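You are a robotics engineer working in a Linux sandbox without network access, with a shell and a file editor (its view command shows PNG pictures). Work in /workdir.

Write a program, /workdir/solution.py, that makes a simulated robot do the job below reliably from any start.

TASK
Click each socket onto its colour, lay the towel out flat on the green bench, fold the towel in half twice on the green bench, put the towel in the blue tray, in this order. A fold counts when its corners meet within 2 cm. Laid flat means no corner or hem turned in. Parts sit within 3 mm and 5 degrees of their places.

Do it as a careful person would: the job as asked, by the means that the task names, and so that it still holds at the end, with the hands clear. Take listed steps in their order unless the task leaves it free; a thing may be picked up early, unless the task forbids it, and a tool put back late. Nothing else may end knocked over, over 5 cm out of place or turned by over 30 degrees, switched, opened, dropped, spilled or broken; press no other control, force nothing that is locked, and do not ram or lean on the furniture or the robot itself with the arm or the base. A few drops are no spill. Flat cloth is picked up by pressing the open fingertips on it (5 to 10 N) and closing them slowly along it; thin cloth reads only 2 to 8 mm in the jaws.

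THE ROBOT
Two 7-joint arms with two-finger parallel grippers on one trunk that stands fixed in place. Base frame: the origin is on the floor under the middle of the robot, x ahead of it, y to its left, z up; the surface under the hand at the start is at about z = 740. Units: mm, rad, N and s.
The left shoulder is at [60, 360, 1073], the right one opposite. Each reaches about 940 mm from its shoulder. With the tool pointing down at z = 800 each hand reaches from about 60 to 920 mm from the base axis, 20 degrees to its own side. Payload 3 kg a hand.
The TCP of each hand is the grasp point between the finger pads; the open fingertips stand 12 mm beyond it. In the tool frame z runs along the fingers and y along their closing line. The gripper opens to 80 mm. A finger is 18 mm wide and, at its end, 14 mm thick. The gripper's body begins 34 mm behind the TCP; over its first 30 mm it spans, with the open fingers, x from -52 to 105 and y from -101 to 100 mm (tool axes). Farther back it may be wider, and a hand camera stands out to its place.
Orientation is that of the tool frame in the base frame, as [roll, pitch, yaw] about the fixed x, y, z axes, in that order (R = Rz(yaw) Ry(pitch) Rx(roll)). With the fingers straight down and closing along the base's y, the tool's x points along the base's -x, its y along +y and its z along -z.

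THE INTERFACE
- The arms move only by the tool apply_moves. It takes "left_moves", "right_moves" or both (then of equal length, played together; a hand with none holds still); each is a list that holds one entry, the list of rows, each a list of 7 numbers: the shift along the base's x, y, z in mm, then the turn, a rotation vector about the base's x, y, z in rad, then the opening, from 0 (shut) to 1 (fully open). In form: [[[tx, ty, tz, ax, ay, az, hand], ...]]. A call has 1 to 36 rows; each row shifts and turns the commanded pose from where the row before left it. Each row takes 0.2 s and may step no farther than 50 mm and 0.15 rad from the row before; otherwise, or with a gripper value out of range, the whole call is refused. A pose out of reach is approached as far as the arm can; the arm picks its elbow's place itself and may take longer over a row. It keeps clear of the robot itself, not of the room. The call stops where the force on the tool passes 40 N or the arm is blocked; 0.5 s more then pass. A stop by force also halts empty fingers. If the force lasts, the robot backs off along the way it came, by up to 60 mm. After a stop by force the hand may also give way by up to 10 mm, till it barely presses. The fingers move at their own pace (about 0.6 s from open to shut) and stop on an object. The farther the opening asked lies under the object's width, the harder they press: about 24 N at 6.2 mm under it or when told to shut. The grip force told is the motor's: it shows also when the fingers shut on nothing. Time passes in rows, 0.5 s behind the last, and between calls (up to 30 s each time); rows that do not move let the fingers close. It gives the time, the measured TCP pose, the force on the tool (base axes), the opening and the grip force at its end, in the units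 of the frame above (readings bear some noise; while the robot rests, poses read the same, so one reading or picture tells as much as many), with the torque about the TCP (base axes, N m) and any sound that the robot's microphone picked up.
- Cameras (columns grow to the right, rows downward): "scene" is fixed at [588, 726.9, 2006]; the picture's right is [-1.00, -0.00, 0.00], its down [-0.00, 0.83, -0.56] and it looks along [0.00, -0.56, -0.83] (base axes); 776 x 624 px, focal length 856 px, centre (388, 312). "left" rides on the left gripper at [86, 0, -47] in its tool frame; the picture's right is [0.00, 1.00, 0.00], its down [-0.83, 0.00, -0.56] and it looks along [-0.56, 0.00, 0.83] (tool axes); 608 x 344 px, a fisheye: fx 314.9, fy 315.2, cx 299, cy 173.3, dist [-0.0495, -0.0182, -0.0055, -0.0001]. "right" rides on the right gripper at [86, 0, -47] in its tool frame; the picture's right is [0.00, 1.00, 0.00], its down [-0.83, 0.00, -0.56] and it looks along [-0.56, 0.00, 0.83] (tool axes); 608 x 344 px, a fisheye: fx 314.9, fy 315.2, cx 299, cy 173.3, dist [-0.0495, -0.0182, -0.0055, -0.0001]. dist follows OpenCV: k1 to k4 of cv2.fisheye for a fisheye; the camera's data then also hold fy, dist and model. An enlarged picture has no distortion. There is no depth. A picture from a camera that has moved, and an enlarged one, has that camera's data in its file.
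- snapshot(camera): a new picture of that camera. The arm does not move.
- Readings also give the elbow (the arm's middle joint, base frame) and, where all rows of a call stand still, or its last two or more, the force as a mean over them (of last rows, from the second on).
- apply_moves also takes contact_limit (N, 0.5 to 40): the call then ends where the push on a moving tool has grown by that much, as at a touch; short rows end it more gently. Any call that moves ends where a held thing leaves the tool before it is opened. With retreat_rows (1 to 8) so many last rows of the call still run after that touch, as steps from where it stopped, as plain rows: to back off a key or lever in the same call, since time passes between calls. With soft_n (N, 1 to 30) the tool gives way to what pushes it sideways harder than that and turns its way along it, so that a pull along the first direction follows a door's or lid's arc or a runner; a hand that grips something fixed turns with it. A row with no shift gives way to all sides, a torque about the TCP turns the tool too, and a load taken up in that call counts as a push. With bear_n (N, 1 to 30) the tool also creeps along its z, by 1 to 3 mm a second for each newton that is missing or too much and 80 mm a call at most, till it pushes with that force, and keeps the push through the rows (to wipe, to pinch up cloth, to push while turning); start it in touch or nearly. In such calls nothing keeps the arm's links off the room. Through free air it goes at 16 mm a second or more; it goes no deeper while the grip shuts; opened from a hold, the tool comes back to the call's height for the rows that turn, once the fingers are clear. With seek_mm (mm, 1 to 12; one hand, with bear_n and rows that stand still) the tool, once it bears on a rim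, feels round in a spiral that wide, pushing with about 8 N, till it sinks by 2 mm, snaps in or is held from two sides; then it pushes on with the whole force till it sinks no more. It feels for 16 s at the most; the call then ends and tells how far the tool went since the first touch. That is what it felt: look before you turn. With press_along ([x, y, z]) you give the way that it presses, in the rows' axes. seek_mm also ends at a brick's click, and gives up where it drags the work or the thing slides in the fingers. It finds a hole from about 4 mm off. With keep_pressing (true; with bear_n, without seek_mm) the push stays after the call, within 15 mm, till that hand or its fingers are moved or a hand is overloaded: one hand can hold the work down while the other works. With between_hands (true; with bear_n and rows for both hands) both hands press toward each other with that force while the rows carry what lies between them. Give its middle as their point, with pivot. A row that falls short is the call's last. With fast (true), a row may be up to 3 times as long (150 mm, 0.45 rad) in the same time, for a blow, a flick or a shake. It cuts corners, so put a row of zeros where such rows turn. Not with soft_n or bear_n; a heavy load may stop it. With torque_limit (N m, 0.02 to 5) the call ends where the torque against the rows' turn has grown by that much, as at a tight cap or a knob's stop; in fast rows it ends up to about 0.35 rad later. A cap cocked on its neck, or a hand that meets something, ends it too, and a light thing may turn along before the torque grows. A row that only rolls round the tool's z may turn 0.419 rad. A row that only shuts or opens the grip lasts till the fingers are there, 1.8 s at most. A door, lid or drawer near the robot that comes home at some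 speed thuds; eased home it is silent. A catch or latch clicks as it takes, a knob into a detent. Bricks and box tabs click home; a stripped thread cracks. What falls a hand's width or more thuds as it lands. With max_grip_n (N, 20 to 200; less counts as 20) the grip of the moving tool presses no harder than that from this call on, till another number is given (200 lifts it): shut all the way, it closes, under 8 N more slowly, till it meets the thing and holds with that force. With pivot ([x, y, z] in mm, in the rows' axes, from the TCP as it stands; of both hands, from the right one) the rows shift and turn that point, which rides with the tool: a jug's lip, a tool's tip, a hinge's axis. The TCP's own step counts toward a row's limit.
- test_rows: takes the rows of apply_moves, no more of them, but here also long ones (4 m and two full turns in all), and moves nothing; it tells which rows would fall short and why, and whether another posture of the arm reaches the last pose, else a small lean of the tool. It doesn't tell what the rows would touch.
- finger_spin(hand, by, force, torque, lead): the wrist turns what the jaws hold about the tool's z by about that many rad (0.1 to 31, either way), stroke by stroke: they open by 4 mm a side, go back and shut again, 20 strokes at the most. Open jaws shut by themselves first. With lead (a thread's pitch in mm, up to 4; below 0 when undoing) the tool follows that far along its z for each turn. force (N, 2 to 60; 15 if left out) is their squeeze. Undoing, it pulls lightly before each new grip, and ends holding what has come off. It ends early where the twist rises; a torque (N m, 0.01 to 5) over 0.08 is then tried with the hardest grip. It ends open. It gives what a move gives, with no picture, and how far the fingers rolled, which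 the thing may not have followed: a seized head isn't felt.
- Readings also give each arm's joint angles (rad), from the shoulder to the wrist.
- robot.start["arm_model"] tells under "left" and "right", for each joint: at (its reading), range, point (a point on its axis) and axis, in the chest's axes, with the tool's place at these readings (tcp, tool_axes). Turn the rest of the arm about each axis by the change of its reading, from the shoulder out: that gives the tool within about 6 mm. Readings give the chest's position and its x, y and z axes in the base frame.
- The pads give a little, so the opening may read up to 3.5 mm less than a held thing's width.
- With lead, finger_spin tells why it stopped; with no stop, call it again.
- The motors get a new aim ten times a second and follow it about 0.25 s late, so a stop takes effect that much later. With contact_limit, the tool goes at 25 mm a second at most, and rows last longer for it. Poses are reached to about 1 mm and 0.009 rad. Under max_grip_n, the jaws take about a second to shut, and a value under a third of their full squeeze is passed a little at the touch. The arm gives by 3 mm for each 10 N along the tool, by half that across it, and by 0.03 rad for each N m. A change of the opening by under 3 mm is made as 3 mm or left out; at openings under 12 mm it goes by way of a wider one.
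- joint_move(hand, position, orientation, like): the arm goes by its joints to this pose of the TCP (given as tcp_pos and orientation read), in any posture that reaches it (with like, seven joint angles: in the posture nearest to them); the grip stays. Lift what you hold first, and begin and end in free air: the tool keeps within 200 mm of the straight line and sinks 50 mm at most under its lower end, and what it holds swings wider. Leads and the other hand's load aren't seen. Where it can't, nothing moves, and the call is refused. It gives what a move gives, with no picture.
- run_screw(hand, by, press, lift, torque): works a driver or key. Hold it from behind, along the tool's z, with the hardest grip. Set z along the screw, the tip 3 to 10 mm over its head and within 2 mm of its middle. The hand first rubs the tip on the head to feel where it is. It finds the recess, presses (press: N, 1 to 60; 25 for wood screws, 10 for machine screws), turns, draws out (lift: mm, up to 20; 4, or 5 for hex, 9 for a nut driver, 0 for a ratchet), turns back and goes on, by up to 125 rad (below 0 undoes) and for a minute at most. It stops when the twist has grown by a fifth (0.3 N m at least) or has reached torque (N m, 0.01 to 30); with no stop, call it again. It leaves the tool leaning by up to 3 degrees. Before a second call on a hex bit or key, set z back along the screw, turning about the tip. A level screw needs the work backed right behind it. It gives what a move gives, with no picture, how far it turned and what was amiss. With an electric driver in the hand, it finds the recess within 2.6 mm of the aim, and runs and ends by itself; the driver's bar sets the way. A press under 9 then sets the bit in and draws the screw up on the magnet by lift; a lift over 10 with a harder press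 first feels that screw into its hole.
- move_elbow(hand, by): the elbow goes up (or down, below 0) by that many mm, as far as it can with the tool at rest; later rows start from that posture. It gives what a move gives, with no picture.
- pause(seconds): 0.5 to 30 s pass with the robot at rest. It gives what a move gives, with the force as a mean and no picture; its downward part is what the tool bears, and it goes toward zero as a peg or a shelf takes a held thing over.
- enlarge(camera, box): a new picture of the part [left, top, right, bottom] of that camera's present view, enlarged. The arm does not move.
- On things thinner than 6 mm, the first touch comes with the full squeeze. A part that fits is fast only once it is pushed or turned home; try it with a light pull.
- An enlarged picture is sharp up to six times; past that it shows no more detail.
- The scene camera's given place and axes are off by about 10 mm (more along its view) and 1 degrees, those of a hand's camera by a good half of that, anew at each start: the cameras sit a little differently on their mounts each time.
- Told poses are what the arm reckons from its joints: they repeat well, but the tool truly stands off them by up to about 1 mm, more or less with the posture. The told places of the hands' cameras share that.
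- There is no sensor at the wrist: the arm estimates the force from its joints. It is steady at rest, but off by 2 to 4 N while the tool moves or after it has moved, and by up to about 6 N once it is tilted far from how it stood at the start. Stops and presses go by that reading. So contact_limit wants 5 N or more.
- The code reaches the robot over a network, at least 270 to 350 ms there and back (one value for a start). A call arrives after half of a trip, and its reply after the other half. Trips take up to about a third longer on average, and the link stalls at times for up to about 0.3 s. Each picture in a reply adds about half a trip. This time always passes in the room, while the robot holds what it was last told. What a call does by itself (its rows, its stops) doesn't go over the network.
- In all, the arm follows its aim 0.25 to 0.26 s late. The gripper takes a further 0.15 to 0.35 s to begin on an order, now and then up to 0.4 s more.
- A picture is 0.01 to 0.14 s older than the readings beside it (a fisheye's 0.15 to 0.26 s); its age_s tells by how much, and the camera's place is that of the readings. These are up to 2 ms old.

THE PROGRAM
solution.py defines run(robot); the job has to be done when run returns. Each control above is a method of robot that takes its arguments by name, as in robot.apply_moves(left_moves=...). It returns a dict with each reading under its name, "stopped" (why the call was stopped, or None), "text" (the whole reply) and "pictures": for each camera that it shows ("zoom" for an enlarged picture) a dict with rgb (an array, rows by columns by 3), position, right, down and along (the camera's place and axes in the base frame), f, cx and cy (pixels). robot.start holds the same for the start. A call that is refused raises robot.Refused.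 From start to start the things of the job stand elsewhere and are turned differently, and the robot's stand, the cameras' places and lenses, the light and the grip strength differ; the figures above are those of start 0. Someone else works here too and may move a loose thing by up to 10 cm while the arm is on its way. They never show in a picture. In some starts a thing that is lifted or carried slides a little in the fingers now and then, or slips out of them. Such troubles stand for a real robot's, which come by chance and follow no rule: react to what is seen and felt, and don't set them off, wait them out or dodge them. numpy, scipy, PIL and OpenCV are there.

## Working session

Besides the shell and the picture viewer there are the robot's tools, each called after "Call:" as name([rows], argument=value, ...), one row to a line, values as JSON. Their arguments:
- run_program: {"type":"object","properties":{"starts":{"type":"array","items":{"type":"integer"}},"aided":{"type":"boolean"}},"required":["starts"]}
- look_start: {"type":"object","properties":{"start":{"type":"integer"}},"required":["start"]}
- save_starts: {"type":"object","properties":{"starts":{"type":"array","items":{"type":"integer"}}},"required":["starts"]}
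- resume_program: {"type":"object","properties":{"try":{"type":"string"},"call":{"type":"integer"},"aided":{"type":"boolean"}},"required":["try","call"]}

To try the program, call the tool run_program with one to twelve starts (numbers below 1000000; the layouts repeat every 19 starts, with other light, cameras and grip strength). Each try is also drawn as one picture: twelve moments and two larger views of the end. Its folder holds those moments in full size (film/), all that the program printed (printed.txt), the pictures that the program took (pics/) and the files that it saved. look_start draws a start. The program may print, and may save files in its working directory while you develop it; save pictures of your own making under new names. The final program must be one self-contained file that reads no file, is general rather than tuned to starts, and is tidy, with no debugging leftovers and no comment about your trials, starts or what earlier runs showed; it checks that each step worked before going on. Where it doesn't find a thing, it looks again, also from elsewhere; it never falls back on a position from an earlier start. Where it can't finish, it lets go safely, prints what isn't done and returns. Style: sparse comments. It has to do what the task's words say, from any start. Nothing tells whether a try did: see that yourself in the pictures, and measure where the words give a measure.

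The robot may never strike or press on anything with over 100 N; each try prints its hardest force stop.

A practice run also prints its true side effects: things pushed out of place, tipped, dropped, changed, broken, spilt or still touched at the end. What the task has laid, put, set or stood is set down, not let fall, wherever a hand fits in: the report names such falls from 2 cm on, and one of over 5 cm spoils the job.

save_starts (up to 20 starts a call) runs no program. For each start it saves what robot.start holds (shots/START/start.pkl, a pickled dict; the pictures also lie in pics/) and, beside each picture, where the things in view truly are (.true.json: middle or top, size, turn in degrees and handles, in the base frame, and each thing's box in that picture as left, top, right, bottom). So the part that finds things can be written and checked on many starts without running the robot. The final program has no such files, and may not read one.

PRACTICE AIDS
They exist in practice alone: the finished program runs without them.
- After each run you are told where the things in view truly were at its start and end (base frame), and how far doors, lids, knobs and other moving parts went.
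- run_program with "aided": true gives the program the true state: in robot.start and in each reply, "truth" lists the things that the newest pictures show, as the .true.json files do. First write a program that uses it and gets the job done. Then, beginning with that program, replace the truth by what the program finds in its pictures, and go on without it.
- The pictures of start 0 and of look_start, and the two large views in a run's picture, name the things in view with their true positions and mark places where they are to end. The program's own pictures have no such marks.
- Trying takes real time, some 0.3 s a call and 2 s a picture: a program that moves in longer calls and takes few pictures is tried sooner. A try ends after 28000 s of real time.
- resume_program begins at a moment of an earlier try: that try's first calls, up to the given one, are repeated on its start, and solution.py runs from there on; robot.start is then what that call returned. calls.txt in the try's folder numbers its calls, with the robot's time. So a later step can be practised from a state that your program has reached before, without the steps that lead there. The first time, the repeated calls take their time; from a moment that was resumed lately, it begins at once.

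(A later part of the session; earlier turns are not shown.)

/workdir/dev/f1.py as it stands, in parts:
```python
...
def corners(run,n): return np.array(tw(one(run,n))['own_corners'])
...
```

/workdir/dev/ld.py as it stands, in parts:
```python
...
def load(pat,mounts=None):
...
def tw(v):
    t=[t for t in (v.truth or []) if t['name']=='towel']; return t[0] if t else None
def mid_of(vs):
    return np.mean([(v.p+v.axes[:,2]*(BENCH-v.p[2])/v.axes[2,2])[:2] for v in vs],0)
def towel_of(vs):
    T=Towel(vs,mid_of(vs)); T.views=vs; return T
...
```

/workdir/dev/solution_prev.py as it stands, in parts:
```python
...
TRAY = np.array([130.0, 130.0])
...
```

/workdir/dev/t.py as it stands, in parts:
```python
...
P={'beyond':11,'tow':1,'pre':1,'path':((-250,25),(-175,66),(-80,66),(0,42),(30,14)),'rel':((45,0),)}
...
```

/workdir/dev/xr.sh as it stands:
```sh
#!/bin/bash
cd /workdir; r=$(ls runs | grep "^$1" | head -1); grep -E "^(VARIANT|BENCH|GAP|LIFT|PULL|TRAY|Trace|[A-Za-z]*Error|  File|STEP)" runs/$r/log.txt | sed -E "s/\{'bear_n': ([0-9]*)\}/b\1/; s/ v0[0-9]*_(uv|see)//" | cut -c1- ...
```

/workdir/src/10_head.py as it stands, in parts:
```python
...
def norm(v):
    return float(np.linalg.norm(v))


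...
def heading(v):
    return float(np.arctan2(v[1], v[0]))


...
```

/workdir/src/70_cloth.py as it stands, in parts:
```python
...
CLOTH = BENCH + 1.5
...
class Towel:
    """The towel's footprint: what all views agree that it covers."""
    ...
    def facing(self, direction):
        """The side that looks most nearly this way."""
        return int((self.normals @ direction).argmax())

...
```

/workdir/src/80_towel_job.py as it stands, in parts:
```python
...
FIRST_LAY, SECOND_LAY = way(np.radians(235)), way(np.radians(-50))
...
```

```bash
cd /workdir; cat > dev/tl.py <<'EOF'
exec(open('/workdir/dev/ld.py').read())
import re
def one(run,n): return load(f'{run}/v{n:03d}_*')[0]
for d in sorted(glob.glob('/workdir/runs/'+sys.argv[1])):
    run=os.path.basename(d); L=open(d+'/log.txt').read().split('\n'); last=0; rel=None
    for i,l in enumerate(L):
        m=re.search(r' v(\d+)_',l)
        if m: last=int(m.group(1))
        if l.startswith('## tow'): pre=[int(x) for x in re.findall(r'v(\d+)_views',' '.join(L[max(i-40,0):i]))][-4:]
        if l.startswith('spine'):
            g=lambda s:np.array(eval(re.search(r'r (\[\S+\])',s).group(1))); rel=g(L[i+1]); at0=g(L[i-1]); w=l[6:]
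        if l.startswith('IN TRAY') and rel is not None:
            C=np.array(tw(one(run,last))['own_corners']); P=Towel([one(run,last-1),one(run,last)],mid_of([one(run,last)]),z=CLOTH+5); k=P.facing([0,1]); u=P.normals[k]
            B=towel_of([one(run,n) for n in pre]); kb=B.facing(-SECOND_LAY); ub=B.normals[kb]
            before=(B.corners[[kb,(kb+1)%4]]-at0[:2])@ub; after=(P.corners[[k,(k+1)%4]]-rel[:2])@u
            D=np.linalg.norm(C[:,None]-C,axis=2).max()
            print(run[9:],w,'before',before.round(),'after',after.round(),'diff',(after-before).round(),'angle %.0f'%(np.degrees(heading(u))-90),'true',np.sort((C[:,:2]-rel[:2])@u).round(),'max %d'%D)
EOF
python3 dev/tl.py '089_*'
```

```text
457 19.00 before [116. 116.] after [119. 119.] diff [3. 3.] angle 16 true [110. 114. 115. 117.] max 10
460 9.70 before [116. 116.] after [121. 121.] diff [5. 5.] angle 8 true [117. 118. 118. 118.] max 7
461 4.70 before [113. 113.] after [116. 116.] diff [3. 3.] angle 9 true [100. 110. 114. 115.] max 17
461 7.00 before [115. 115.] after [122. 122.] diff [7. 7.] angle 6 true [115. 115. 116. 118.] max 7
465 16.60 before [112. 112.] after [117. 117.] diff [5. 5.] angle 11 true [114. 117. 117. 118.] max 14
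468 7.50 before [111. 111.] after [119. 119.] diff [8. 8.] angle 21 true [102. 116. 119. 120.] max 23
469 7.30 before [114. 114.] after [125. 125.] diff [11. 11.] angle 5 true [119. 120. 123. 124.] max 7
471 7.80 before [111. 111.] after [131. 131.] diff [20. 20.] angle 17 true [110. 127. 132. 134.] max 27
472 17.70 before [114. 114.] after [120. 120.] diff [7. 7.] angle 6 true [114. 114. 120. 123.] max 13
473 12.20 before [111. 111.] after [207. 207.] diff [96. 96.] angle -1 true [147. 162. 197. 203.] max 59
474 8.30 before [110. 110.] after [135. 135.] diff [24. 24.] angle 10 true [117. 130. 134. 136.] max 19
```

```bash
cd /workdir; sed -n 280,298p src/80_towel_job.py; for s in 457 458 466 472; do echo == $s; grep -E "40 N|force" runs/089_start$s/log.txt | grep -v "stops so far: [0-9], the hardest at 4. N$" | head -0; grep -nE "\) +[a-z].*(force|passed)" -B3 -A2 runs/089_start$s/log.txt | sed -E "s/\| stops.*//" | cut -c1-250 | head -16; done
```

```text
        xy, out = tip.beside(run)
        poses = (self.pressing(hand, xy - INSET * out, heading(out) + turn, PINCH + 8) for turn in (np.pi / 2, -np.pi / 2))
        return [(*pose, out) for pose in poses if pose]

    def plan_spread(self, towel, tips, beside):
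        """How to take two tips, one to a hand: the stations from the pinch till it hangs, and the way along x that its top faces away from."""
        line = tips["left"].xy - tips["right"].xy
        lay = 1 if (towel.middle - tips["right"].xy) @ across(line) > 0 else -1
        plans = []
        for grasps in product(*(self.hem_grasps(hand, tip, -lay * SIDE[hand] * beside) for hand, tip in tips.items())):
            middle, half = (grasps[0][0] + grasps[1][0]) / 2, (grasps[0][0] - grasps[1][0]) / 2
            swing, shrink = wrap(np.pi / 2 - heading(half)), max(norm(half) - 12, 105) / norm(half) - 1
            stations, strains = [{} for _ in range(7)], []
            for hand, (p, axes, out) in zip(HANDS, grasps):
                yaw = lean_and_yaw(hand, p, axes)[3]
                turn = swing + np.clip(wrap(heading([lay, 0]) - heading(out) - swing), -1.2, 1.2)
                final, strain = wrist_angle(hand, self.middle + [0, 150 * SIDE[hand]], yaw + turn)
                strains.append(strain + abs(final - yaw - turn))
                for station, t in zip(stations, np.linspace(0, 1, 7)):
== 457
76-  #52 v025_find_stud left
77-track [-1.91,-1.08,-0.0] [-0.0,0.0,57.3] 96 0.91
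78-  #53 t=97 2  (l [649.9,64.4,803.9] (1 1 0) 15.80 24)  
79:  #54 t=100 9 {'contact_limit': 7} (l [650.4,62.5,793.3] (2 -4 3) 15.80 24) stopped in row 9 (left hand): the force on the tool changed by as much as was asked; the commanded pose now lies on the row's line, as far along as th 
80-touch at [-0.2,2.1,4.8]
81-  #55 t=102 4 {'bear_n': 27.0, 'press_along': [6.92021413254197e-05, -1.7138033178188333e-05, -0.999999997458676]} (l [653.0,61.1,783.4] (-1 -6 16) 15.60 24)  
--
128-  #80 v036_views_of left
129-found red [476.7,161.6,752.0] [0.0,0.0,1.0] 0.60 False
130-  #81 t=155 16  (l [654.7,47.2,818.3] (0 0 0) 3.20 0)  
131:  #82 t=157 9 {'contact_limit': 6} (l [653.4,48.8,805.1] (0 0 1) 3.20 0) stopped in row 9 (left hand): the force on the tool changed by as much as was asked; the commanded pose now lies on the row's line, as far along as th 
132-  #83 t=160 8 {'bear_n': 30} (l [654.2,47.6,803.7] (-7 0 30) 3.20 0)  
133-  #84 t=162 7  (l [653.5,49.8,811.7] (0 0 0) 3.20 0)  
--
154-  #99 t=184 1  (l [615.5,50.7,796.1] (-2 -1 -1) 16.20 24)  
155-  #100 t=185 1  (l [615.9,53.0,794.2] (0 0 0) 16.20 24)  
== 458
78-  #53 t=91 2  (l [711.1,38.8,795.5] (0 -1 0) 29.30 30)  
79-  #54 t=92 1  (l [712.2,40.1,794.1] (0 0 0) 29.30 30)  
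80-  #55 t=93 1  (l [712.3,40.2,792.5] (0 0 0) 29.30 30)  
81:  #56 t=94 7 {'contact_limit': 7} (l [712.1,41.9,789.9] (-2 1 2) 29.30 30) stopped in row 4 (left hand): the force on the tool changed by as much as was asked; the commanded pose now lies on the row's line, as far along as th 
82-touch at [0.0,1.0,9.2]
83-  #57 t=96 4 {'bear_n': 14, 'press_along': [0.0071089677926116125, 0.2668761934434066, -0.9637046020176935]} (l [712.0,42.8,785.6] (-3 -1 9) 29.30 30)  
--
144-  #90 t=151 1  (l [578.5,50.0,795.8] (0 -2 1) 21.30 30)  
145-  #91 t=152 1  (l [580.6,50.2,795.6] (0 -2 1) 21.30 30)  
146-  #92 t=153 1  (l [579.4,49.8,794.5] (1 -1 1) 21.30 30)  
147:  #93 t=154 7 {'contact_limit': 7} (l [580.3,51.0,791.8] (0 0 1) 21.30 30) stopped in row 4 (left hand): the force on the tool changed by as much as was asked; the commanded pose now lies on the row's line, as far along as th 
148-touch at [0.5,-0.2,8.7]
149-  #94 t=156 4 {'bear_n': 27.0, 'press_along': [0.009415821709369202, 0.2896108278366647, -0.9570981719245416]} (l [580.7,54.4,783.7] (-6 2 22) 21.30 30)  snap
--
210-  #129 t=206 1  (l [502.2,55.2,797.9] (1 0 1) 17.80 31)  
211-  #130 t=207 1  (l [502.7,54.7,795.1] (1 0 2) 17.80 30)  
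== 466
151-  #98 t=174 2  (l [653.4,125.8,803.9] (0 -1 -1) 17.90 27)  
152-  #99 t=175 1  (l [653.1,126.8,801.6] (0 0 -1) 17.90 27)  
153-  #100 t=176 1  (l [652.3,126.5,800.6] (0 0 -1) 17.90 27)  
154:  #101 t=178 7 {'contact_limit': 7} (l [652.3,127.0,794.8] (1 -1 1) 17.90 27) stopped in row 6 (left hand): the force on the tool changed by as much as was asked; the commanded pose now lies on the row's line, as far along as th 
155-touch at [0.4,0.6,6.9]
156-  #102 t=180 4 {'bear_n': 27.0, 'press_along': [-0.004330476892302637, 0.2000689941509811, -0.9797722411608227]} (l [654.8,129.5,785.7] (3 -1 17) 17.90 27)  snap
--
180-  #119 t=205 1  (l [615.6,118.4,801.0] (1 0 -1) 18.90 27)  
181-  #120 t=206 1  (l [614.6,118.2,800.5] (1 0 -1) 18.90 27)  
182-  #121 t=207 1  (l [615.2,118.5,798.6] (2 0 -1) 18.90 27)  
183:  #122 t=209 6 {'contact_limit': 7} (l [615.5,118.4,793.4] (2 0 -2) 18.90 27) stopped in row 6 (left hand): the force on the tool changed by as much as was asked; the commanded pose now lies on the row's line, as far along as th 
184-touch at [-0.1,1.0,5.8]
185-  #123 t=211 4 {'bear_n': 27.0, 'press_along': [-0.00026135302256917567, 0.2001135692818478, -0.9797726731665248]} (l [616.1,119.3,787.4] (-5 0 21) 18.90 27)  snap
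--
205-  #137 v051_find_stud left
206-track [0.3,-0.17,-0.01] [-0.0,-11.5,56.1] 87 0.89
== 472
116-  #70 t=123 1  (l [546.5,203.6,800.5] (0 1 -2) 26.10 27)  
117-  #71 t=124 1  (l [546.4,202.4,800.7] (-1 1 -3) 26.10 27)  
118-  #72 t=125 1  (l [547.4,203.3,797.9] (-1 0 -2) 26.10 27)  
119:  #73 t=127 6 {'contact_limit': 7} (l [547.1,202.6,794.4] (-1 0 -1) 26.10 26) stopped in row 6 (left hand): the force on the tool changed by as much as was asked; the commanded pose now lies on the row's line, as far along as th 
120-touch at [0.6,-0.3,7.0]
121-  #74 t=129 4 {'bear_n': 27.0, 'press_along': [3.8567898227741676e-05, 1.9578917954934434e-05, -0.9999999990645919]} (l [547.4,202.7,786.9] (-6 2 22) 26.10 27)  snap
--
141-  #88 v036_find_stud left
142-track [0.18,-0.15,-0.0] [-0.0,-0.0,57.3] 88 0.90
143-  #89 t=152 1  (l [502.4,207.8,803.9] (-1 1 -2) 23.80 27)  
144:  #90 t=154 9 {'contact_limit': 7} (l [502.3,207.4,796.1] (-1 -1 0) 23.80 27) stopped in row 6 (left hand): the force on the tool changed by as much as was asked; the commanded pose now lies on the row's line, as far along as th 
145-touch at [-0.4,-0.2,7.9]
146-  #91 t=156 4 {'bear_n': 27.0, 'press_along': [3.919237255938841e-05, 1.9808470115964963e-05, -0.9999999990357913]} (l [502.5,207.5,788.0] (-6 0 19) 23.80 27)  snap
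--
167-track [-0.3,0.06,-0.0] [-0.0,-0.0,57.3] 93 0.91
168-  #106 t=176 2  (l [460.3,213.0,804.4] (1 -1 -1) 21.20 27)  
```

```bash
cd /workdir; grep -E "^(bench|STATE|## |taut|TROUBLE)" runs/089_start466/log.txt | sed -n '/^bench/,$p' | cut -c1-190 | head -50
```

```text
bench 254.00 5.52
STATE 0.60 open 0.61 z [1, 1, 1, 53] d [185, 299, 353, 279, 246, 461] [336.4,345.1,324.2,349.2] [2.4,17.6,28.2,164.5] [2.6,10.6,116.7,116.6] [1.9,14.4,81.3,0.0]
## spread -1 (([500.0,-66.5] 0.82 1:3) ([278.0,-290.1] 0.56 2:17))
taut 258.60 (1.90 2.50)
STATE 1.00 open 0.99 z [1, 24, 1, 1] d [347, 363, 373, 372, 525, 503] [376.1,377.1,367.9,371.5] [5.9,4.8,1.8,19.3] [3.7,1.4,4.0,17.5] [2.0,0.4,1.7,23.4]
## spread -1 (([425.7,-45.2] 1.00 0:3) ([377.6,-411.4] 1.00 3:1))
taut 224.01 (2.60 2.40)
STATE 0.91 open 0.91 z [12, 1, 1, 16] d [303, 374, 368, 344, 478, 502] [373.7,337.8,365.4,336.8] [5.0,3.3,9.1,2.7] [1.7,1.3,14.7,2.8] [2.2,1.4,4.1,12.4]
## spread -1 (([426.0,-59.7] 1.00 1:4) ([398.2,-426.2] 1.00 2:2))
taut 239.30 (2.40 2.60)
STATE 1.00 open 0.99 z [1, 32, 1, 1] d [357, 347, 376, 373, 523, 503] [377.5,375.1,368.6,368.6] [4.2,4.4,5.4,20.6] [1.3,1.5,5.5,1.3] [1.7,0.8,2.9,30.2]
## spread -1 (([427.3,-46.8] 1.00 0:2) ([389.3,-416.0] 1.00 3:1))
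taut 225.93 (2.40 2.50)
STATE 1.00 open 0.99 z [1, 1, 1, 1] d [374, 369, 375, 350, 524, 514] [376.2,372.7,364.8,376.3] [7.1,6.7,9.0,7.1] [2.0,2.8,6.2,2.2] [1.75,0.3,1.38,3.38]
## spread -1 (([420.4,-75.9] 1.00 1:3) ([409.1,-442.1] 1.00 2:1))
taut 242.50 (2.50 2.40)
STATE 1.00 open 0.99 z [6, 33, 1, 1] d [347, 351, 374, 371, 524, 495] [376.0,374.2,370.9,367.1] [4.5,3.6,2.5,23.2] [0.9,0.9,7.6,1.7] [2.0,1.0,6.3,27.0]
## spread -1 (([419.3,-51.6] 1.00 0:0) ([391.2,-420.2] 1.00 3:2))
taut 224.31 (2.70 2.40)
STATE 0.96 open 0.95 z [3, 1, 1, 1] d [372, 371, 349, 319, 522, 473] [383.0,360.9,342.3,378.4] [7.2,10.6,19.6,9.7] [2.9,13.1,10.4,2.4] [1.8,0.6,30.1,1.1]
## spread -1 (([417.1,-75.0] 1.00 1:3) ([403.1,-443.8] 1.00 2:1))
taut 216.91 (1.90 2.70)
STATE 0.98 open 0.98 z [1, 7, 1, 1] d [372, 330, 375, 373, 521, 503] [380.9,376.0,347.0,370.3] [10.8,3.3,6.4,11.0] [0.9,1.4,4.9,6.8] [1.8,0.8,3.6,5.6]
## spread -1 (([402.8,-76.5] 1.00 0:3) ([394.0,-445.8] 1.00 3:1))
taut 226.50 (2.60 2.50)
STATE 0.96 open 0.95 z [2, 1, 1, 1] d [372, 371, 350, 332, 523, 483] [386.5,351.6,342.3,382.8] [5.3,14.9,3.7,13.1] [1.1,10.4,4.5,2.4] [2.4,2.0,24.7,1.7]
## sweep right [394.9,-447.0] 14.94
STATE 0.96 open 0.95 z [2, 1, 3, 1] d [370, 371, 349, 331, 522, 481] [384.1,350.9,344.7,381.4] [5.1,12.9,5.3,13.1] [1.0,11.2,4.5,2.6] [2.6,1.7,25.7,1.4]
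## spread -1 (([419.6,-66.3] 1.00 1:3) ([400.1,-433.9] 1.00 2:1))
taut 219.40 (2.10 2.90)
STATE 1.01 open 0.99 z [1, 22, 1, 1] d [366, 363, 373, 371, 521, 521] [375.2,372.0,374.5,371.1] [6.6,2.2,6.4,5.6] [1.27,1.99,1.95,2.13] [1.8,1.1,1.8,24.9]
## spread -1 (([426.7,-51.5] 1.00 0:3) ([387.3,-417.9] 1.00 3:1))
taut 225.71 (2.60 2.70)
STATE 0.98 open 0.97 z [1, 1, 1, 15] d [370, 371, 347, 353, 518, 501] [377.3,365.8,364.8,368.5] [4.9,6.1,14.7,8.8] [1.4,7.3,7.4,2.5] [1.8,1.3,20.5,5.6]
## spread -1 (([420.2,-67.0] 1.00 1:2) ([401.0,-434.8] 1.00 2:1))
taut 222.51 (2.70 2.80)
STATE 1.00 open 0.99 z [7, 30, 8, 1] d [358, 358, 373, 369, 519, 512] [374.5,373.4,374.7,368.0] [5.1,3.5,5.5,12.5] [0.8,1.3,8.6,1.9] [2.1,1.7,6.8,34.9]
## spread -1 (([421.1,-52.6] 1.00 0:0) ([387.2,-419.1] 1.00 3:2))
taut 223.21 (2.90 2.60)
STATE 0.98 open 0.97 z [1, 1, 1, 14] d [376, 370, 336, 361, 526, 493] [379.5,362.3,357.0,378.3] [5.3,9.2,9.8,7.6] [2.2,15.3,3.7,2.0] [2.3,2.1,26.4,1.7]
## spread -1 (([419.9,-67.2] 1.00 1:3) ([390.9,-432.9] 1.00 2:2))
taut 218.40 (2.60 2.40)
STATE 1.00 open 0.98 z [1, 28, 1, 1] d [363, 355, 374, 374, 524, 512] [377.7,373.5,366.2,369.0] [6.6,4.7,3.3,9.6] [0.9,1.8,6.8,1.4] [1.8,1.1,4.4,32.6]
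## spread -1 (([415.3,-65.5] 1.00 0:3) ([403.0,-433.8] 1.00 3:2))
```

```bash
cd /workdir; awk '/^## spread/{n++} n==4' runs/089_start466/log.txt | sed -E "s/\| stops.*//" | cut -c1-200 | head -30; for s in 457 458 466 472; do echo == $s; grep -E "bear_n': [789]\}.*stopped" -B2 -A2 runs/089_start$s/log.txt | sed -E "s/\| stops.*//" | cut -c1-290 | head -12; done
```

```text
## spread -1 (([427.3,-46.8] 1.00 0:2) ([389.3,-416.0] 1.00 3:1))
  #356 t=680 12  (l [431.8,-117.0,815.2] (1 1 0) 41.60 0) (r [408.6,-347.6,814.0] (-1 1 -2) 41.90 0)   
  #357 t=682 2  (l [433.4,-117.3,766.1] (1 0 0) 41.60 0) (r [409.0,-348.5,765.4] (0 0 -1) 41.90 0)   
  #358 t=683 3 {'contact_limit': 9} (l [431.9,-117.7,755.5] (1 0 0) 41.60 0) (r [408.6,-347.8,756.1] (0 0 -1) 41.90 0)   
  #359 t=693 10 {'bear_n': 7} (l [433.1,-119.9,754.1] (2 -1 6) 2.60 11) (r [408.7,-346.8,753.6] (1 3 4) 2.50 27)   
  #360 t=695 4 {'max_grip_n': 60} (l [433.1,-119.9,754.1] (2 -1 6) 2.60 11)   
  #361 t=698 3 {'max_grip_n': 200} (l [432.6,-119.7,754.1] (1 0 -1) 2.40 27)   
pinched (2.40 2.50)
  #362 t=702 14  (l [539.6,-149.4,1119.9] (0 0 -1) 2.40 27) (r [540.1,-361.9,1123.1] (1 2 -2) 2.50 27)   
  #363 t=704 24 {'contact_limit': 5} (l [538.8,-136.8,1120.8] (0 -2 -1) 2.40 27) (r [540.2,-374.7,1124.1] (1 3 -1) 2.50 27) stopped in row 5 (left hand): the force on the tool changed by as much as wa
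taut 225.93 (2.40 2.50)
  #364 t=712 36  (l [607.6,-142.7,819.2] (0 1 -1) 2.40 27) (r [607.6,-369.8,819.7] (0 -1 -1) 2.40 27)   
  #365 t=714 5  (l [709.1,-142.6,765.6] (2 0 1) 2.40 27) (r [708.8,-369.9,765.9] (0 0 -2) 2.40 26)   
  #366 t=716 1  (l [709.0,-142.4,765.4] (1 0 1) 30.40 0) (r [708.6,-369.9,765.9] (0 0 -2) 30.40 0)   
  #367 t=717 4  (l [749.6,-143.1,768.1] (-2 0 12) 29.70 0) (r [748.2,-370.1,759.7] (0 1 -1) 30.50 0)   
  #368 t=720 5  (l [749.7,-92.2,841.0] (0 -1 2) 30.40 0) (r [748.9,-419.4,849.5] (0 0 0) 30.40 0)   
  #369 t=724 12  (l [681.7,-116.0,1089.4] (1 1 0) 79.70 0) (r [420.0,-411.1,1106.8] (0 2 -1) 79.60 0)   | left hand out of reach, approached as far as the arm can: row 12 (row 12: the arm is stretched
  #370 v109_views_round left
  #371 v110_views_round right
  #372 t=728 12  (l [418.1,-105.1,1105.8] (1 0 -1) 79.70 0) (r [679.6,-393.6,1105.8] (0 1 -2) 79.60 0)   
  #373 v111_views_round left
  #374 v112_views_round right
STATE 1.00 open 0.99 z [1, 1, 1, 1] d [374, 369, 375, 350, 524, 514] [376.2,372.7,364.8,376.3] [7.1,6.7,9.0,7.1] [2.0,2.8,6.2,2.2] [1.75,0.3,1.38,3.38]
== 457
  #347 t=614 2  (l [541.2,-138.6,766.7] (1 1 2) 41.50 0) (r [431.4,-319.8,766.9] (0 0 0) 42.00 0)  
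  #348 t=616 3 {'contact_limit': 9} (l [541.2,-139.0,757.1] (-2 1 2) 41.50 0) (r [433.2,-318.6,754.7] (0 -1 0) 42.00 0) stopped in row 3 (left hand): the force on the tool changed by as much as was asked; the commanded pose now lies on the row's line, as far along as th 
  #349 t=618 10 {'bear_n': 7} (l [540.8,-139.9,757.2] (0 2 2) 26.20 0) (r [433.3,-318.0,753.7] (1 0 1) 21.90 1) stopped in row 4 (right hand): the force on the tool passed its limit at 40 N (the readings are from after the stop); the commanded pose is now the me  
  #350 t=626 4 {'max_grip_n': 60} (l [540.9,-140.3,757.3] (-1 2 1) 2.40 13) (r [433.6,-318.0,753.9] (1 0 0) 2.60 24)   
pinched (2.40 2.60)
--
  #535 t=1140 2  (l [457.9,-147.9,766.7] (0 1 1) 41.80 0) (r [481.4,-428.9,766.0] (1 -1 0) 42.00 0)   
  #536 t=1141 3 {'contact_limit': 9} (l [458.3,-147.4,754.6] (-1 3 0) 41.80 0) (r [480.6,-429.4,755.0] (-1 -3 -2) 42.00 0)   
  #537 t=1145 10 {'bear_n': 7} (l [459.5,-148.5,754.6] (-1 1 1) 16.00 0) (r [481.2,-430.1,754.0] (1 0 -2) 15.50 1) stopped in row 5 (right hand): the held thing left the tool; the commanded pose is now the measured one  
  #538 t=1147 4 {'max_grip_n': 60} (l [459.3,-148.8,754.5] (-3 1 4) 0.00 19) (r [481.7,-429.6,754.0] (1 -1 0) 2.60 5)   
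  #539 t=1149 3 {'max_grip_n': 200} (r [481.5,-430.1,753.9] (1 -1 1) 2.00 24)   
== 458
  #347 t=582 2  (r [431.4,-289.1,766.7] (2 -1 0) 51.90 0)  
  #348 t=584 3 {'contact_limit': 9} (r [432.6,-290.3,755.9] (1 -1 -1) 51.90 0)  
  #349 t=586 11 {'bear_n': 7} (r [432.9,-290.8,755.1] (2 0 0) 42.00 0) stopped in row 3 (right hand): the force on the tool passed its limit at 40 N (the readings are from after the stop); the commanded pose is now the me  
  #350 t=589 4 {'max_grip_n': 60} (r [432.7,-290.3,754.8] (1 0 0) 3.70 30)   
pinched (3.70)
--
  #419 t=774 2  (l [432.1,-93.3,766.4] (0 -1 1) 42.00 0) (r [400.4,-322.2,765.3] (0 0 0) 41.80 0)   
  #420 t=775 3 {'contact_limit': 9} (l [433.1,-93.9,755.1] (1 1 2) 42.00 0) (r [398.6,-321.5,755.1] (0 -2 1) 41.80 0)   
  #421 t=779 10 {'bear_n': 7} (l [433.9,-94.2,753.5] (0 0 1) 7.50 0) (r [398.7,-321.2,754.3] (0 -1 0) 10.30 0) stopped in row 6 (right hand): the held thing left the tool; the commanded pose is now the measured one  
  #422 t=785 4 {'max_grip_n': 60} (l [433.9,-94.3,753.6] (0 0 1) 2.20 30) (r [398.6,-321.2,754.6] (1 -2 1) 2.20 6)   
  #423 t=787 3 {'max_grip_n': 200} (r [398.5,-321.2,754.3] (1 -2 1) 0.00 23)   
--
== 466
  #300 t=527 2  (l [480.6,-104.8,767.1] (0 1 0) 42.00 0) (r [318.2,-272.7,767.1] (1 0 -1) 42.00 0)  
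  #301 t=529 3 {'contact_limit': 9} (l [481.0,-105.0,754.4] (0 1 -1) 42.00 0) (r [318.0,-273.8,755.4] (2 0 -1) 42.00 0)  
  #302 t=530 10 {'bear_n': 7} (l [481.2,-106.1,754.0] (0 0 -1) 33.70 0) (r [318.8,-273.5,754.0] (0 0 3) 48.70 0) stopped in row 3 (right hand): the force on the tool passed its limit at 40 N (the readings are from after the stop); the commanded pose is now the me  
  #303 t=533 4 {'max_grip_n': 60} (l [481.5,-106.7,754.2] (0 0 2) 1.90 27) (r [319.3,-273.7,754.3] (0 1 5) 2.50 28)   
pinched (1.90 2.50)
--
  #376 t=734 2  (l [428.8,-145.5,766.3] (-1 1 0) 41.70 0) (r [421.6,-371.3,766.2] (1 0 -1) 41.60 0)   
  #377 t=736 3 {'contact_limit': 9} (l [429.2,-146.1,754.5] (0 0 -1) 41.70 0) (r [421.9,-372.7,754.8] (1 0 -1) 41.60 0)   
  #378 t=739 10 {'bear_n': 7} (l [429.9,-147.4,754.1] (1 0 0) 7.30 0) (r [423.5,-371.7,754.0] (0 0 -1) 8.50 0) stopped in row 6 (left hand): the held thing left the tool; the commanded pose is now the measured one  
  #379 t=746 4 {'max_grip_n': 60} (l [429.7,-147.3,754.3] (1 0 0) 2.90 6) (r [423.5,-371.6,754.0] (0 0 -1) 2.40 15)   
  #380 t=748 3 {'max_grip_n': 200} (l [430.0,-147.3,754.0] (1 0 2) 2.50 27)   
--
== 472
  #240 t=386 2  (l [580.9,-18.3,767.0] (0 -1 -1) 41.50 0) (r [507.1,-208.8,765.8] (0 -1 1) 41.50 0)  
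  #241 t=387 3 {'contact_limit': 9} (l [581.5,-20.3,756.5] (0 1 3) 41.80 0) (r [508.9,-207.9,754.8] (1 0 2) 41.50 0)  
  #242 t=393 10 {'bear_n': 7} (l [581.4,-21.1,756.5] (1 0 2) 2.00 0) (r [508.9,-207.6,754.8] (2 0 2) 2.60 2) stopped in row 7 (left hand): the held thing left the tool; the commanded pose is now the measured one 
  #243 t=400 4 {'max_grip_n': 60} (l [581.3,-20.8,756.5] (1 -1 2) 2.00 0) (r [508.8,-207.6,754.7] (2 0 3) 2.00 28)  
  #244 t=402 3 {'max_grip_n': 200} (l [581.3,-20.8,756.4] (0 0 2) 0.00 22)  
--
  #420 t=886 2  (l [474.7,-121.0,766.7] (-1 0 -1) 42.00 0) (r [375.7,-306.0,766.0] (0 -2 1) 42.00 0)  
  #421 t=887 3 {'contact_limit': 9} (l [475.1,-122.3,758.3] (0 1 8) 41.80 0) (r [374.9,-307.9,754.7] (0 -1 1) 42.00 0)  
  #422 t=889 10 {'bear_n': 7} (l [475.0,-122.8,759.1] (1 0 3) 33.90 0) (r [374.1,-307.5,752.3] (0 -2 1) 31.90 1) stopped in row 3 (right hand): the force on the tool passed its limit at 40 N (the readings are from after the stop); the commanded pose is now the me  
  #423 t=892 4 {'max_grip_n': 60} (l [475.0,-123.0,758.8] (1 1 1) 3.20 27) (r [374.9,-307.7,752.7] (0 -1 0) 13.60 27)   
pinched (3.20 13.60)
```

```bash
cd /workdir; cat > dev/ln.py <<'EOF'
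exec(open('/workdir/dev/ld.py').read())
import re,collections
R=collections.defaultdict(list)
def one(run,n): return load(f'{run}/v{n:03d}_*')[0]
for d in sorted(sum((glob.glob('/workdir/runs/'+p) for p in sys.argv[1:]),[])):
    run=os.path.basename(d); last=0; kind=None
    for l in open(d+'/log.txt'):
        m=re.search(r' v(\d+)_',l)
        if m: last=int(m.group(1))
        if l.startswith('bench'): ne,ll=map(float,l.split()[1:3]); mid=np.array([max(ne+212,540),ll-262])
        if l.startswith('## '): kind=None
        if l.startswith('## spread'): lay=int(l.split()[2]); N='1.00' in l and l.count(' 1.00 ')==2
        if l.startswith('taut'): kind=(lay,float(l.split()[1])<335,N)
        if l.startswith('STATE') and kind:
            t=tw(one(run,last)); C=np.array(t['own_corners'])
            if float(l.split()[1])>0.9:
                # order: near-left, near-right, far-right, far-left
                c=C[:,:2].mean(0); o=np.argsort((np.arctan2(*(C[:,:2]-c).T[::-1])-np.radians(90))%(2*np.pi))
                g=re.findall(r'\[([^\]]*)\]',l); gaps=np.array(eval('['+g[3]+']')); 
                R[kind].append((run[9:],(c-mid).round().astype(int).tolist(),(C[o,2]-740).astype(int).tolist(),int(gaps.max()),int(min(eval('['+g[2]+']')))))
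            kind=None
for k,v in sorted(R.items()):
    print(k,len(v),np.mean([x[1] for x in v],0).round()); 
    for x in v: print('   ',*x)
EOF
python3 dev/ln.py '089_*' '078_*'
```

```text
(-1, True, False) 28 [24.  7.]
    437 [21, 15] [4, 1, 3, 6] 2 336
    438 [24, 3] [1, 1, 1, 9] 4 370
    441 [17, 11] [1, 2, 1, 18] 7 362
    441 [8, 2] [6, 1, 2, 1] 53 336
    443 [18, -2] [1, 1, 12, 10] 6 363
    444 [27, 7] [1, 22, 11, 20] 21 365
    445 [36, 58] [1, 1, 6, 1] 37 371
    445 [29, 3] [1, 1, 1, 6] 10 368
    448 [19, -10] [1, 1, 1, 13] 6 361
    449 [34, 8] [1, 15, 18, 1] 9 345
    451 [21, 4] [1, 1, 13, 1] 5 370
    457 [23, 11] [1, 1, 7, 4] 6 373
    457 [22, 19] [1, 1, 1, 4] 6 367
    458 [47, -9] [1, 1, 11, 1] 4 369
    458 [14, 14] [6, 1, 6, 7] 7 331
    458 [40, 1] [1, 1, 1, 1] 7 369
    460 [30, 11] [1, 1, 1, 1] 8 346
    461 [24, 6] [1, 1, 3, 7] 5 363
    461 [6, 6] [7, 1, 1, 1] 5 365
    466 [38, 5] [1, 1, 1, 24] 19 367
    468 [15, 13] [1, 1, 1, 7] 9 350
    469 [22, 0] [1, 1, 1, 1] 6 356
    471 [47, 32] [1, 9, 1, 2] 6 358
    472 [32, -5] [1, 1, 8, 10] 14 313
    472 [22, 5] [18, 1, 4, 4] 13 366
    473 [24, -9] [1, 1, 1, 7] 7 362
    473 [2, -11] [16, 6, 8, 1] 13 368
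    474 [15, 1] [1, 1, 10, 1] 5 367
(-1, True, True) 32 [31.  3.]
    437 [37, -5] [1, 1, 1, 1] 6 366
    441 [33, 8] [1, 1, 12, 5] 5 361
    441 [-5, 12] [1, 1, 3, 3] 14 336
    441 [25, -1] [2, 1, 11, 6] 6 357
    444 [7, 18] [1, 1, 1, 3] 40 364
    444 [36, -2] [1, 13, 7, 14] 7 370
    445 [34, 9] [3, 1, 1, 1] 8 369
    449 [0, 31] [10, 1, 1, 1] 34 359
    449 [20, -5] [1, 21, 8, 1] 8 363
    454 [-1, -12] [1, 1, 1, 2] 61 347
    454 [20, -6] [4, 1, 5, 1] 4 365
    458 [34, -6] [1, 1, 5, 1] 14 328
    458 [35, -2] [15, 1, 5, 6] 9 367
    458 [59, -4] [1, 1, 8, 1] 8 347
    458 [32, 11] [5, 1, 1, 10] 14 328
    465 [9, 29] [1, 8, 1, 10] 41 360
    465 [21, 5] [3, 2, 13, 13] 3 361
    466 [39, 9] [1, 1, 16, 12] 9 336
    466 [48, 5] [1, 1, 1, 32] 20 368
    466 [60, -3] [1, 1, 1, 1] 9 364
    466 [44, 2] [6, 1, 1, 33] 23 367
    466 [48, 2] [1, 1, 1, 3] 19 342
    466 [43, -13] [1, 1, 1, 7] 11 347
    466 [48, 7] [1, 1, 1, 2] 14 342
    466 [50, 5] [1, 1, 1, 22] 6 371
    466 [48, -3] [1, 1, 15, 1] 14 364
    466 [46, 3] [7, 1, 8, 30] 12 368
    466 [41, -5] [1, 1, 14, 1] 9 357
    466 [52, 0] [1, 1, 1, 28] 9 366
    468 [14, 8] [4, 1, 2, 6] 55 362
    471 [9, 6] [3, 1, 21, 1] 49 366
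    472 [18, 6] [8, 2, 6, 9] 5 368
(1, True, False) 2 [10.  4.]
    440 [11, 3] [1, 1, 1, 1] 6 369
    468 [9, 5] [11, 1, 1, 1] 9 366
```

```bash
cd /workdir; for s in 469 471; do echo == $s; awk '/^SOCKETS/{exit} 1' runs/089_start$s/log.txt | grep -E "^(## |TROUBLE|set down|stands|straightened|in hand .* 0\.[0-3])|would fall|limit at 40" | cut -c1-230 | awk '/test/{n++; if(n>4)next} !/test/{if(n>4)print "   ...",n; n=0} 1' | head -42; done
```

```text
== 469
## purple [673.7,403.2,774.0] [0.0,-0.0,0.0,-0.29] left True
## blue [548.9,406.2,774.0] [0.0,-0.0,0.0,-0.29] left True
in hand [-0.6,0.0,22.1] [0.9,-0.0,20.6] [-0.0,-0.0,-1.0] 0.35
## yellow [666.9,349.0,774.0] [0.0,-0.0,0.0,-0.29] left True
## orange [733.4,360.0,774.0] [0.0,-0.0,0.0,-0.29] left True
## red [582.4,314.0,774.0] [0.0,-0.0,0.0,-1.19] left True
  #141 t=224 8  (l [461.8,260.8,810.2] (-1 -1 0) 4.90 0) stopped in row 2 (left hand): the force on the tool passed its limit at 40 N (the readings are from after the stop); the commanded pose is now the mea  | stops so far: 1, th
TROUBLE a hand did not get through: stopped in row 2 (left hand): the force on the tool passed its limit at 40 N (the readings are from after the stop); the commanded pose is now the measured one
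## pink [474.7,328.5,774.0] [0.0,-0.0,0.0,-0.29] left True
TROUBLE the socket is not where it was
## pink [548.3,317.0,774.0] [0.0,-0.0,0.0,-1.04] left True
## white [487.2,457.7,757.0] [-0.59,-0.1,0.0,-1.41] left True
  #195 test left hand would fall short: row 17, 18, 19, 22, 23, 24 (row 17: the arm is stretched; short by 4.0 mm and 0.035 rad; no clear posture reaches the last pose from here)
set down [0.16,0.05,3.05]
stands [526.5,361.5,752.0] [0.0,0.0,1.0] 0.53
## white [526.5,361.5,774.0] [0.0,-0.0,0.0,-0.29] left True
## green [591.2,445.4,757.0] [-0.57,-0.17,0.0,-1.28] left True
  #231 test left hand would fall short: row 17, 18, 19, 22, 23, 24 (row 17: the arm is stretched; short by 9.0 mm and 0.105 rad; no clear posture reaches the last pose from here)
TROUBLE a hand did not get through: stopped in row 25 (left hand): the held thing left the tool; the commanded pose is now the measured one
## green [619.9,406.0,771.0] [0.1,0.59,-0.0,-3.3] left True
TROUBLE a hand did not get through: stopped in row 15 (left hand): the held thing left the tool; the commanded pose is now the measured one
## green [575.6,485.0,762.0] [-0.17,-0.57,0.0,-0.29] left False
set down [-0.05,-0.31,3.08]
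stands [548.7,398.3,762.3] [-0.0,-1.0,0.0] 0.56
## green [548.7,371.3,771.0] [0.75,-0.0,0.0,-1.57] left True
TROUBLE no room to set a socket down
straightened left [1.5,-0.78,-1.47,2.23,-0.91,1.2,-1.08] [-0.06,-0.02,-0.07,2.3,-0.07,0.86,-1.66] 1.10
## green [549.4,372.1,771.0] [0.75,-0.0,0.0,-1.57] left True
TROUBLE a hand did not get through: stopped in row 4 (left hand): the held thing left the tool; the commanded pose is now the measured one
## green [548.7,365.2,768.5] [0.0,-0.0,0.0,-1.6] left False
set down [0.14,-0.03,0.5]
stands [531.4,396.2,762.3] [0.68,-0.73,0.0] 0.52
## green [549.7,376.4,769.0] [0.55,0.51,-0.0,-0.83] left True
TROUBLE no room to set a socket down
## green [550.3,376.5,771.0] [0.55,0.51,-0.0,-0.82] left True
TROUBLE no room to set a socket down
straightened left [1.46,-0.55,-1.5,2.25,-0.71,1.06,-1.19] [-0.02,-0.02,-0.11,2.29,-0.08,0.87,-1.64] 2.04
## green [551.2,376.8,771.0] [0.55,0.51,-0.0,-0.82] left True
TROUBLE no room to set a socket down
## green [551.3,377.0,771.0] [0.55,0.51,-0.0,-0.82] left True
set down [-0.18,0.43,1.41]
stands [562.8,383.7,752.0] [0.0,0.0,1.0] 0.38
== 471
## white [380.6,282.4,774.0] [0.0,-0.0,0.0,-0.44] left True
## purple [572.4,229.9,774.0] [0.0,-0.0,0.0,-0.89] left True
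in hand [0.2,-0.0,21.8] [0.2,0.0,21.8] [-0.0,0.0,-1.0] 0.38
## blue [384.1,234.6,774.0] [0.0,-0.0,0.0,-0.29] left True
## green [605.4,308.1,774.0] [0.0,-0.0,0.0,-0.29] left True
TROUBLE a hand did not get through: stopped in row 1 (left hand): the held thing left the tool; the commanded pose is now the measured one
## yellow [501.3,229.6,774.0] [0.0,-0.0,0.0,-0.29] left True
## orange [657.6,299.8,774.0] [0.0,-0.0,0.0,-0.14] left True
## red [565.8,308.8,774.0] [0.0,-0.0,0.0,-0.29] left True
in hand [0.0,0.0,21.6] [1.5,-0.0,20.1] [0.0,-0.0,-1.0] 0.33
## pink [435.8,251.1,774.0] [0.0,-0.0,0.0,-0.29] left True
in hand [0.6,0.0,21.8] [2.1,0.0,20.3] [0.0,-0.0,-1.0] 0.37
## green [621.6,284.6,768.5] [0.0,-0.0,0.0,-0.86] left False
set down [-0.32,0.37,0.0]
stands [477.0,300.3,762.3] [0.69,-0.73,0.0] 0.51
## green [495.5,280.7,771.0] [0.55,0.51,-0.0,-0.82] left True
TROUBLE no room to set a socket down
## green [495.1,281.1,771.0] [0.55,0.51,-0.0,-0.82] left True
TROUBLE no room to set a socket down
## green [495.6,281.5,771.0] [0.53,0.53,-0.0,-0.79] left True
TROUBLE no room to set a socket down
## green [488.7,288.7,768.5] [0.0,-0.0,0.0,-0.76] left False
set down [0.17,-0.55,0.0]
stands [477.8,300.3,762.3] [0.71,-0.71,0.0] 0.51
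## green [496.9,281.2,771.0] [0.53,0.53,-0.0,-0.79] left True
TROUBLE no room to set a socket down
straightened left [1.31,-0.54,-1.2,2.44,-0.65,1.03,-1.03] [0.01,-0.2,0.05,2.49,-0.04,0.85,-1.48] 2.68
## green [497.2,281.7,771.0] [0.55,0.51,-0.0,-0.82] left True
set down [-0.3,0.33,1.23]
stands [509.2,288.8,752.0] [0.0,0.0,1.0] 0.47
## green [509.2,288.8,774.0] [0.0,-0.0,0.0,-0.29] left True
TROUBLE a hand did not get through: stopped in row 4 (left hand): the held thing left the tool; the commanded pose is now the measured one
## green [509.7,287.8,774.0] [0.0,-0.0,0.0,-0.29] left True
TROUBLE a hand did not get through: stopped in row 4 (left hand): the held thing left the tool; the commanded pose is now the measured one
## green [508.4,293.9,774.0] [0.0,-0.0,0.0,-0.29] left True
in hand [0.7,0.0,22.4] [0.7,0.0,21.9] [-0.0,-0.0,-1.0] 0.36
```

```bash
cd /workdir; awk '/^## green/{n++} n==4' runs/089_start471/log.txt | sed -E "s/\| stops.*//" | cut -c1-250 | head -24; echo; awk '/^## red/{n++} n==1' runs/089_start469/log.txt | sed -E "s/\| stops.*//" | cut -c1-220 | head -34
```

```text
## green [495.1,281.1,771.0] [0.55,0.51,-0.0,-0.82] left True
  #235 t=379 13  (l [515.4,258.8,804.8] (0 0 0) 51.00 0)  
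  #236 v068_handle left
close [0.25,-0.25,0.0] [0.69,-0.73,0.0] 0.42
  #237 t=382 1  (l [509.2,266.8,790.7] (2 0 -1) 35.10 0)  
  #238 t=384 7 {'contact_limit': 9} (l [495.0,281.1,771.8] (2 0 -1) 31.00 0)  
  #239 t=386 3  (l [495.1,281.0,772.0] (2 0 -1) 20.30 37)  
  #240 t=388 4  (l [494.4,281.1,846.3] (2 1 -3) 20.30 37)  
TROUBLE no room to set a socket down
  #241 t=389 2 {'contact_limit': 6} (l [494.8,280.9,827.3] (1 1 0) 20.30 37)  
  #242 t=394 26 {'contact_limit': 6} (l [495.2,280.5,772.0] (2 1 1) 20.30 36) stopped in row 21 (left hand): the force on the tool changed by as much as was asked; the commanded pose now lies on the row's line, as far along as t 
  #243 t=396 1  (l [495.2,280.5,772.0] (1 2 2) 30.20 0)  
  #244 t=397 3  (l [511.6,263.3,797.3] (0 0 0) 30.20 0)  
  #245 t=399 2  (l [511.4,263.3,868.3] (0 0 -2) 30.20 0)  
  #246 t=400 1  (l [511.5,263.0,868.2] (0 0 -1) 80.00 0)  
  #247 t=404 13  (l [409.9,239.8,999.9] (1 0 -2) 80.00 0)  
  #248 v069_views_of left
  #249 v070_views_of left
  #250 t=407 8  (l [440.8,309.8,1000.5] (0 -1 0) 80.00 0)  
  #251 v071_views_of left
  #252 v072_views_of left
  #253 t=411 8  (l [510.0,338.8,999.4] (-2 0 1) 80.00 0)  
  #254 v073_views_of left
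  #255 v074_views_of left

## red [582.4,314.0,774.0] [0.0,-0.0,0.0,-1.19] left True
  #122 t=194 11  (l [582.5,314.2,818.7] (-1 -1 0) 46.20 0)  
  #123 v039_handle left
close [-0.5,-0.25,0.0] [0.0,0.0,1.0] 0.52
  #124 t=196 1  (l [581.9,314.0,802.4] (0 -1 1) 30.10 0)  
  #125 t=198 6 {'contact_limit': 9} (l [581.5,313.7,774.2] (-1 0 1) 26.20 0)  
  #126 t=200 3  (l [581.5,313.7,774.0] (-1 0 1) 15.40 40)  
  #127 t=202 4  (l [581.0,313.8,847.7] (-2 0 -2) 15.40 40)  
  #128 t=205 10  (l [460.6,261.3,814.7] (0 0 0) 15.40 40)  
  #129 v040_in_hand left
in hand [-0.2,0.0,22.0] [-0.2,0.0,21.5] [0.0,-0.0,-1.0] 0.44
  #130 v041_find_stud left
track [0.03,0.14,0.0] [-0.0,0.0,57.3] 73 0.90
  #131 t=207 2  (l [460.9,261.9,802.7] (0 -1 0) 15.40 40)  
  #132 t=209 8 {'contact_limit': 7} (l [460.7,261.7,796.2] (-1 -2 1) 15.40 40) stopped in row 6 (left hand): the force on the tool changed by as much as was asked; the commanded pose now lies on the row's line, as far al
touch at [-0.2,-0.2,8.2]
  #133 t=211 4 {'bear_n': 27.0, 'press_along': [3.661935654464374e-05, -1.872269808131397e-06, -0.9999999993277583]} (l [461.3,261.5,788.0] (-6 1 20) 15.40 40)  snap
pressed to [0.41,-0.39,-0.01] {} True
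  #134 t=213 1  (l [461.4,261.5,788.2] (0 0 0) 27.30 0)  
  #135 t=214 3  (l [461.8,262.2,824.7] (0 1 -2) 27.30 0)  
  #136 t=216 1  (l [461.6,261.7,825.0] (1 1 -1) 60.50 0)  
  #137 v042_check_seat left
track [0.49,-0.12,0.01] [-0.0,0.0,57.3] 169 0.90
judge red 2.50 0.50
  #138 t=218 5  (l [461.2,262.5,825.4] (-1 0 0) 4.90 0)  
  #139 t=221 9 {'contact_limit': 6} (l [460.9,261.2,811.2] (-1 0 1) 4.90 0) stopped in row 9 (left hand): the force on the tool changed by as much as was asked; the commanded pose now lies on the row's line, as far along
  #140 t=223 8 {'bear_n': 30} (l [461.6,260.9,810.4] (-10 1 29) 4.90 1)  
  #141 t=224 8  (l [461.8,260.8,810.2] (-1 -1 0) 4.90 0) stopped in row 2 (left hand): the force on the tool passed its limit at 40 N (the readings are from after the stop); the commanded pose is now the mea  
TROUBLE a hand did not get through: stopped in row 2 (left hand): the force on the tool passed its limit at 40 N (the readings are from after the stop); the commanded pose is now the measured one
  #142 t=226 1  (l [461.9,260.9,810.1] (-1 -1 -1) 15.00 0)   
  #143 t=227 3  (l [461.6,260.8,845.7] (-1 1 -1) 15.00 0)   
  #144 t=228 1  (l [461.7,260.8,867.6] (0 0 -1) 15.00 0)   
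  #145 t=230 1  (l [461.7,260.8,867.5] (0 0 0) 80.10 0)   
  #146 t=232 6  (l [465.7,333.3,999.4] (0 1 -1) 80.10 0)   
```

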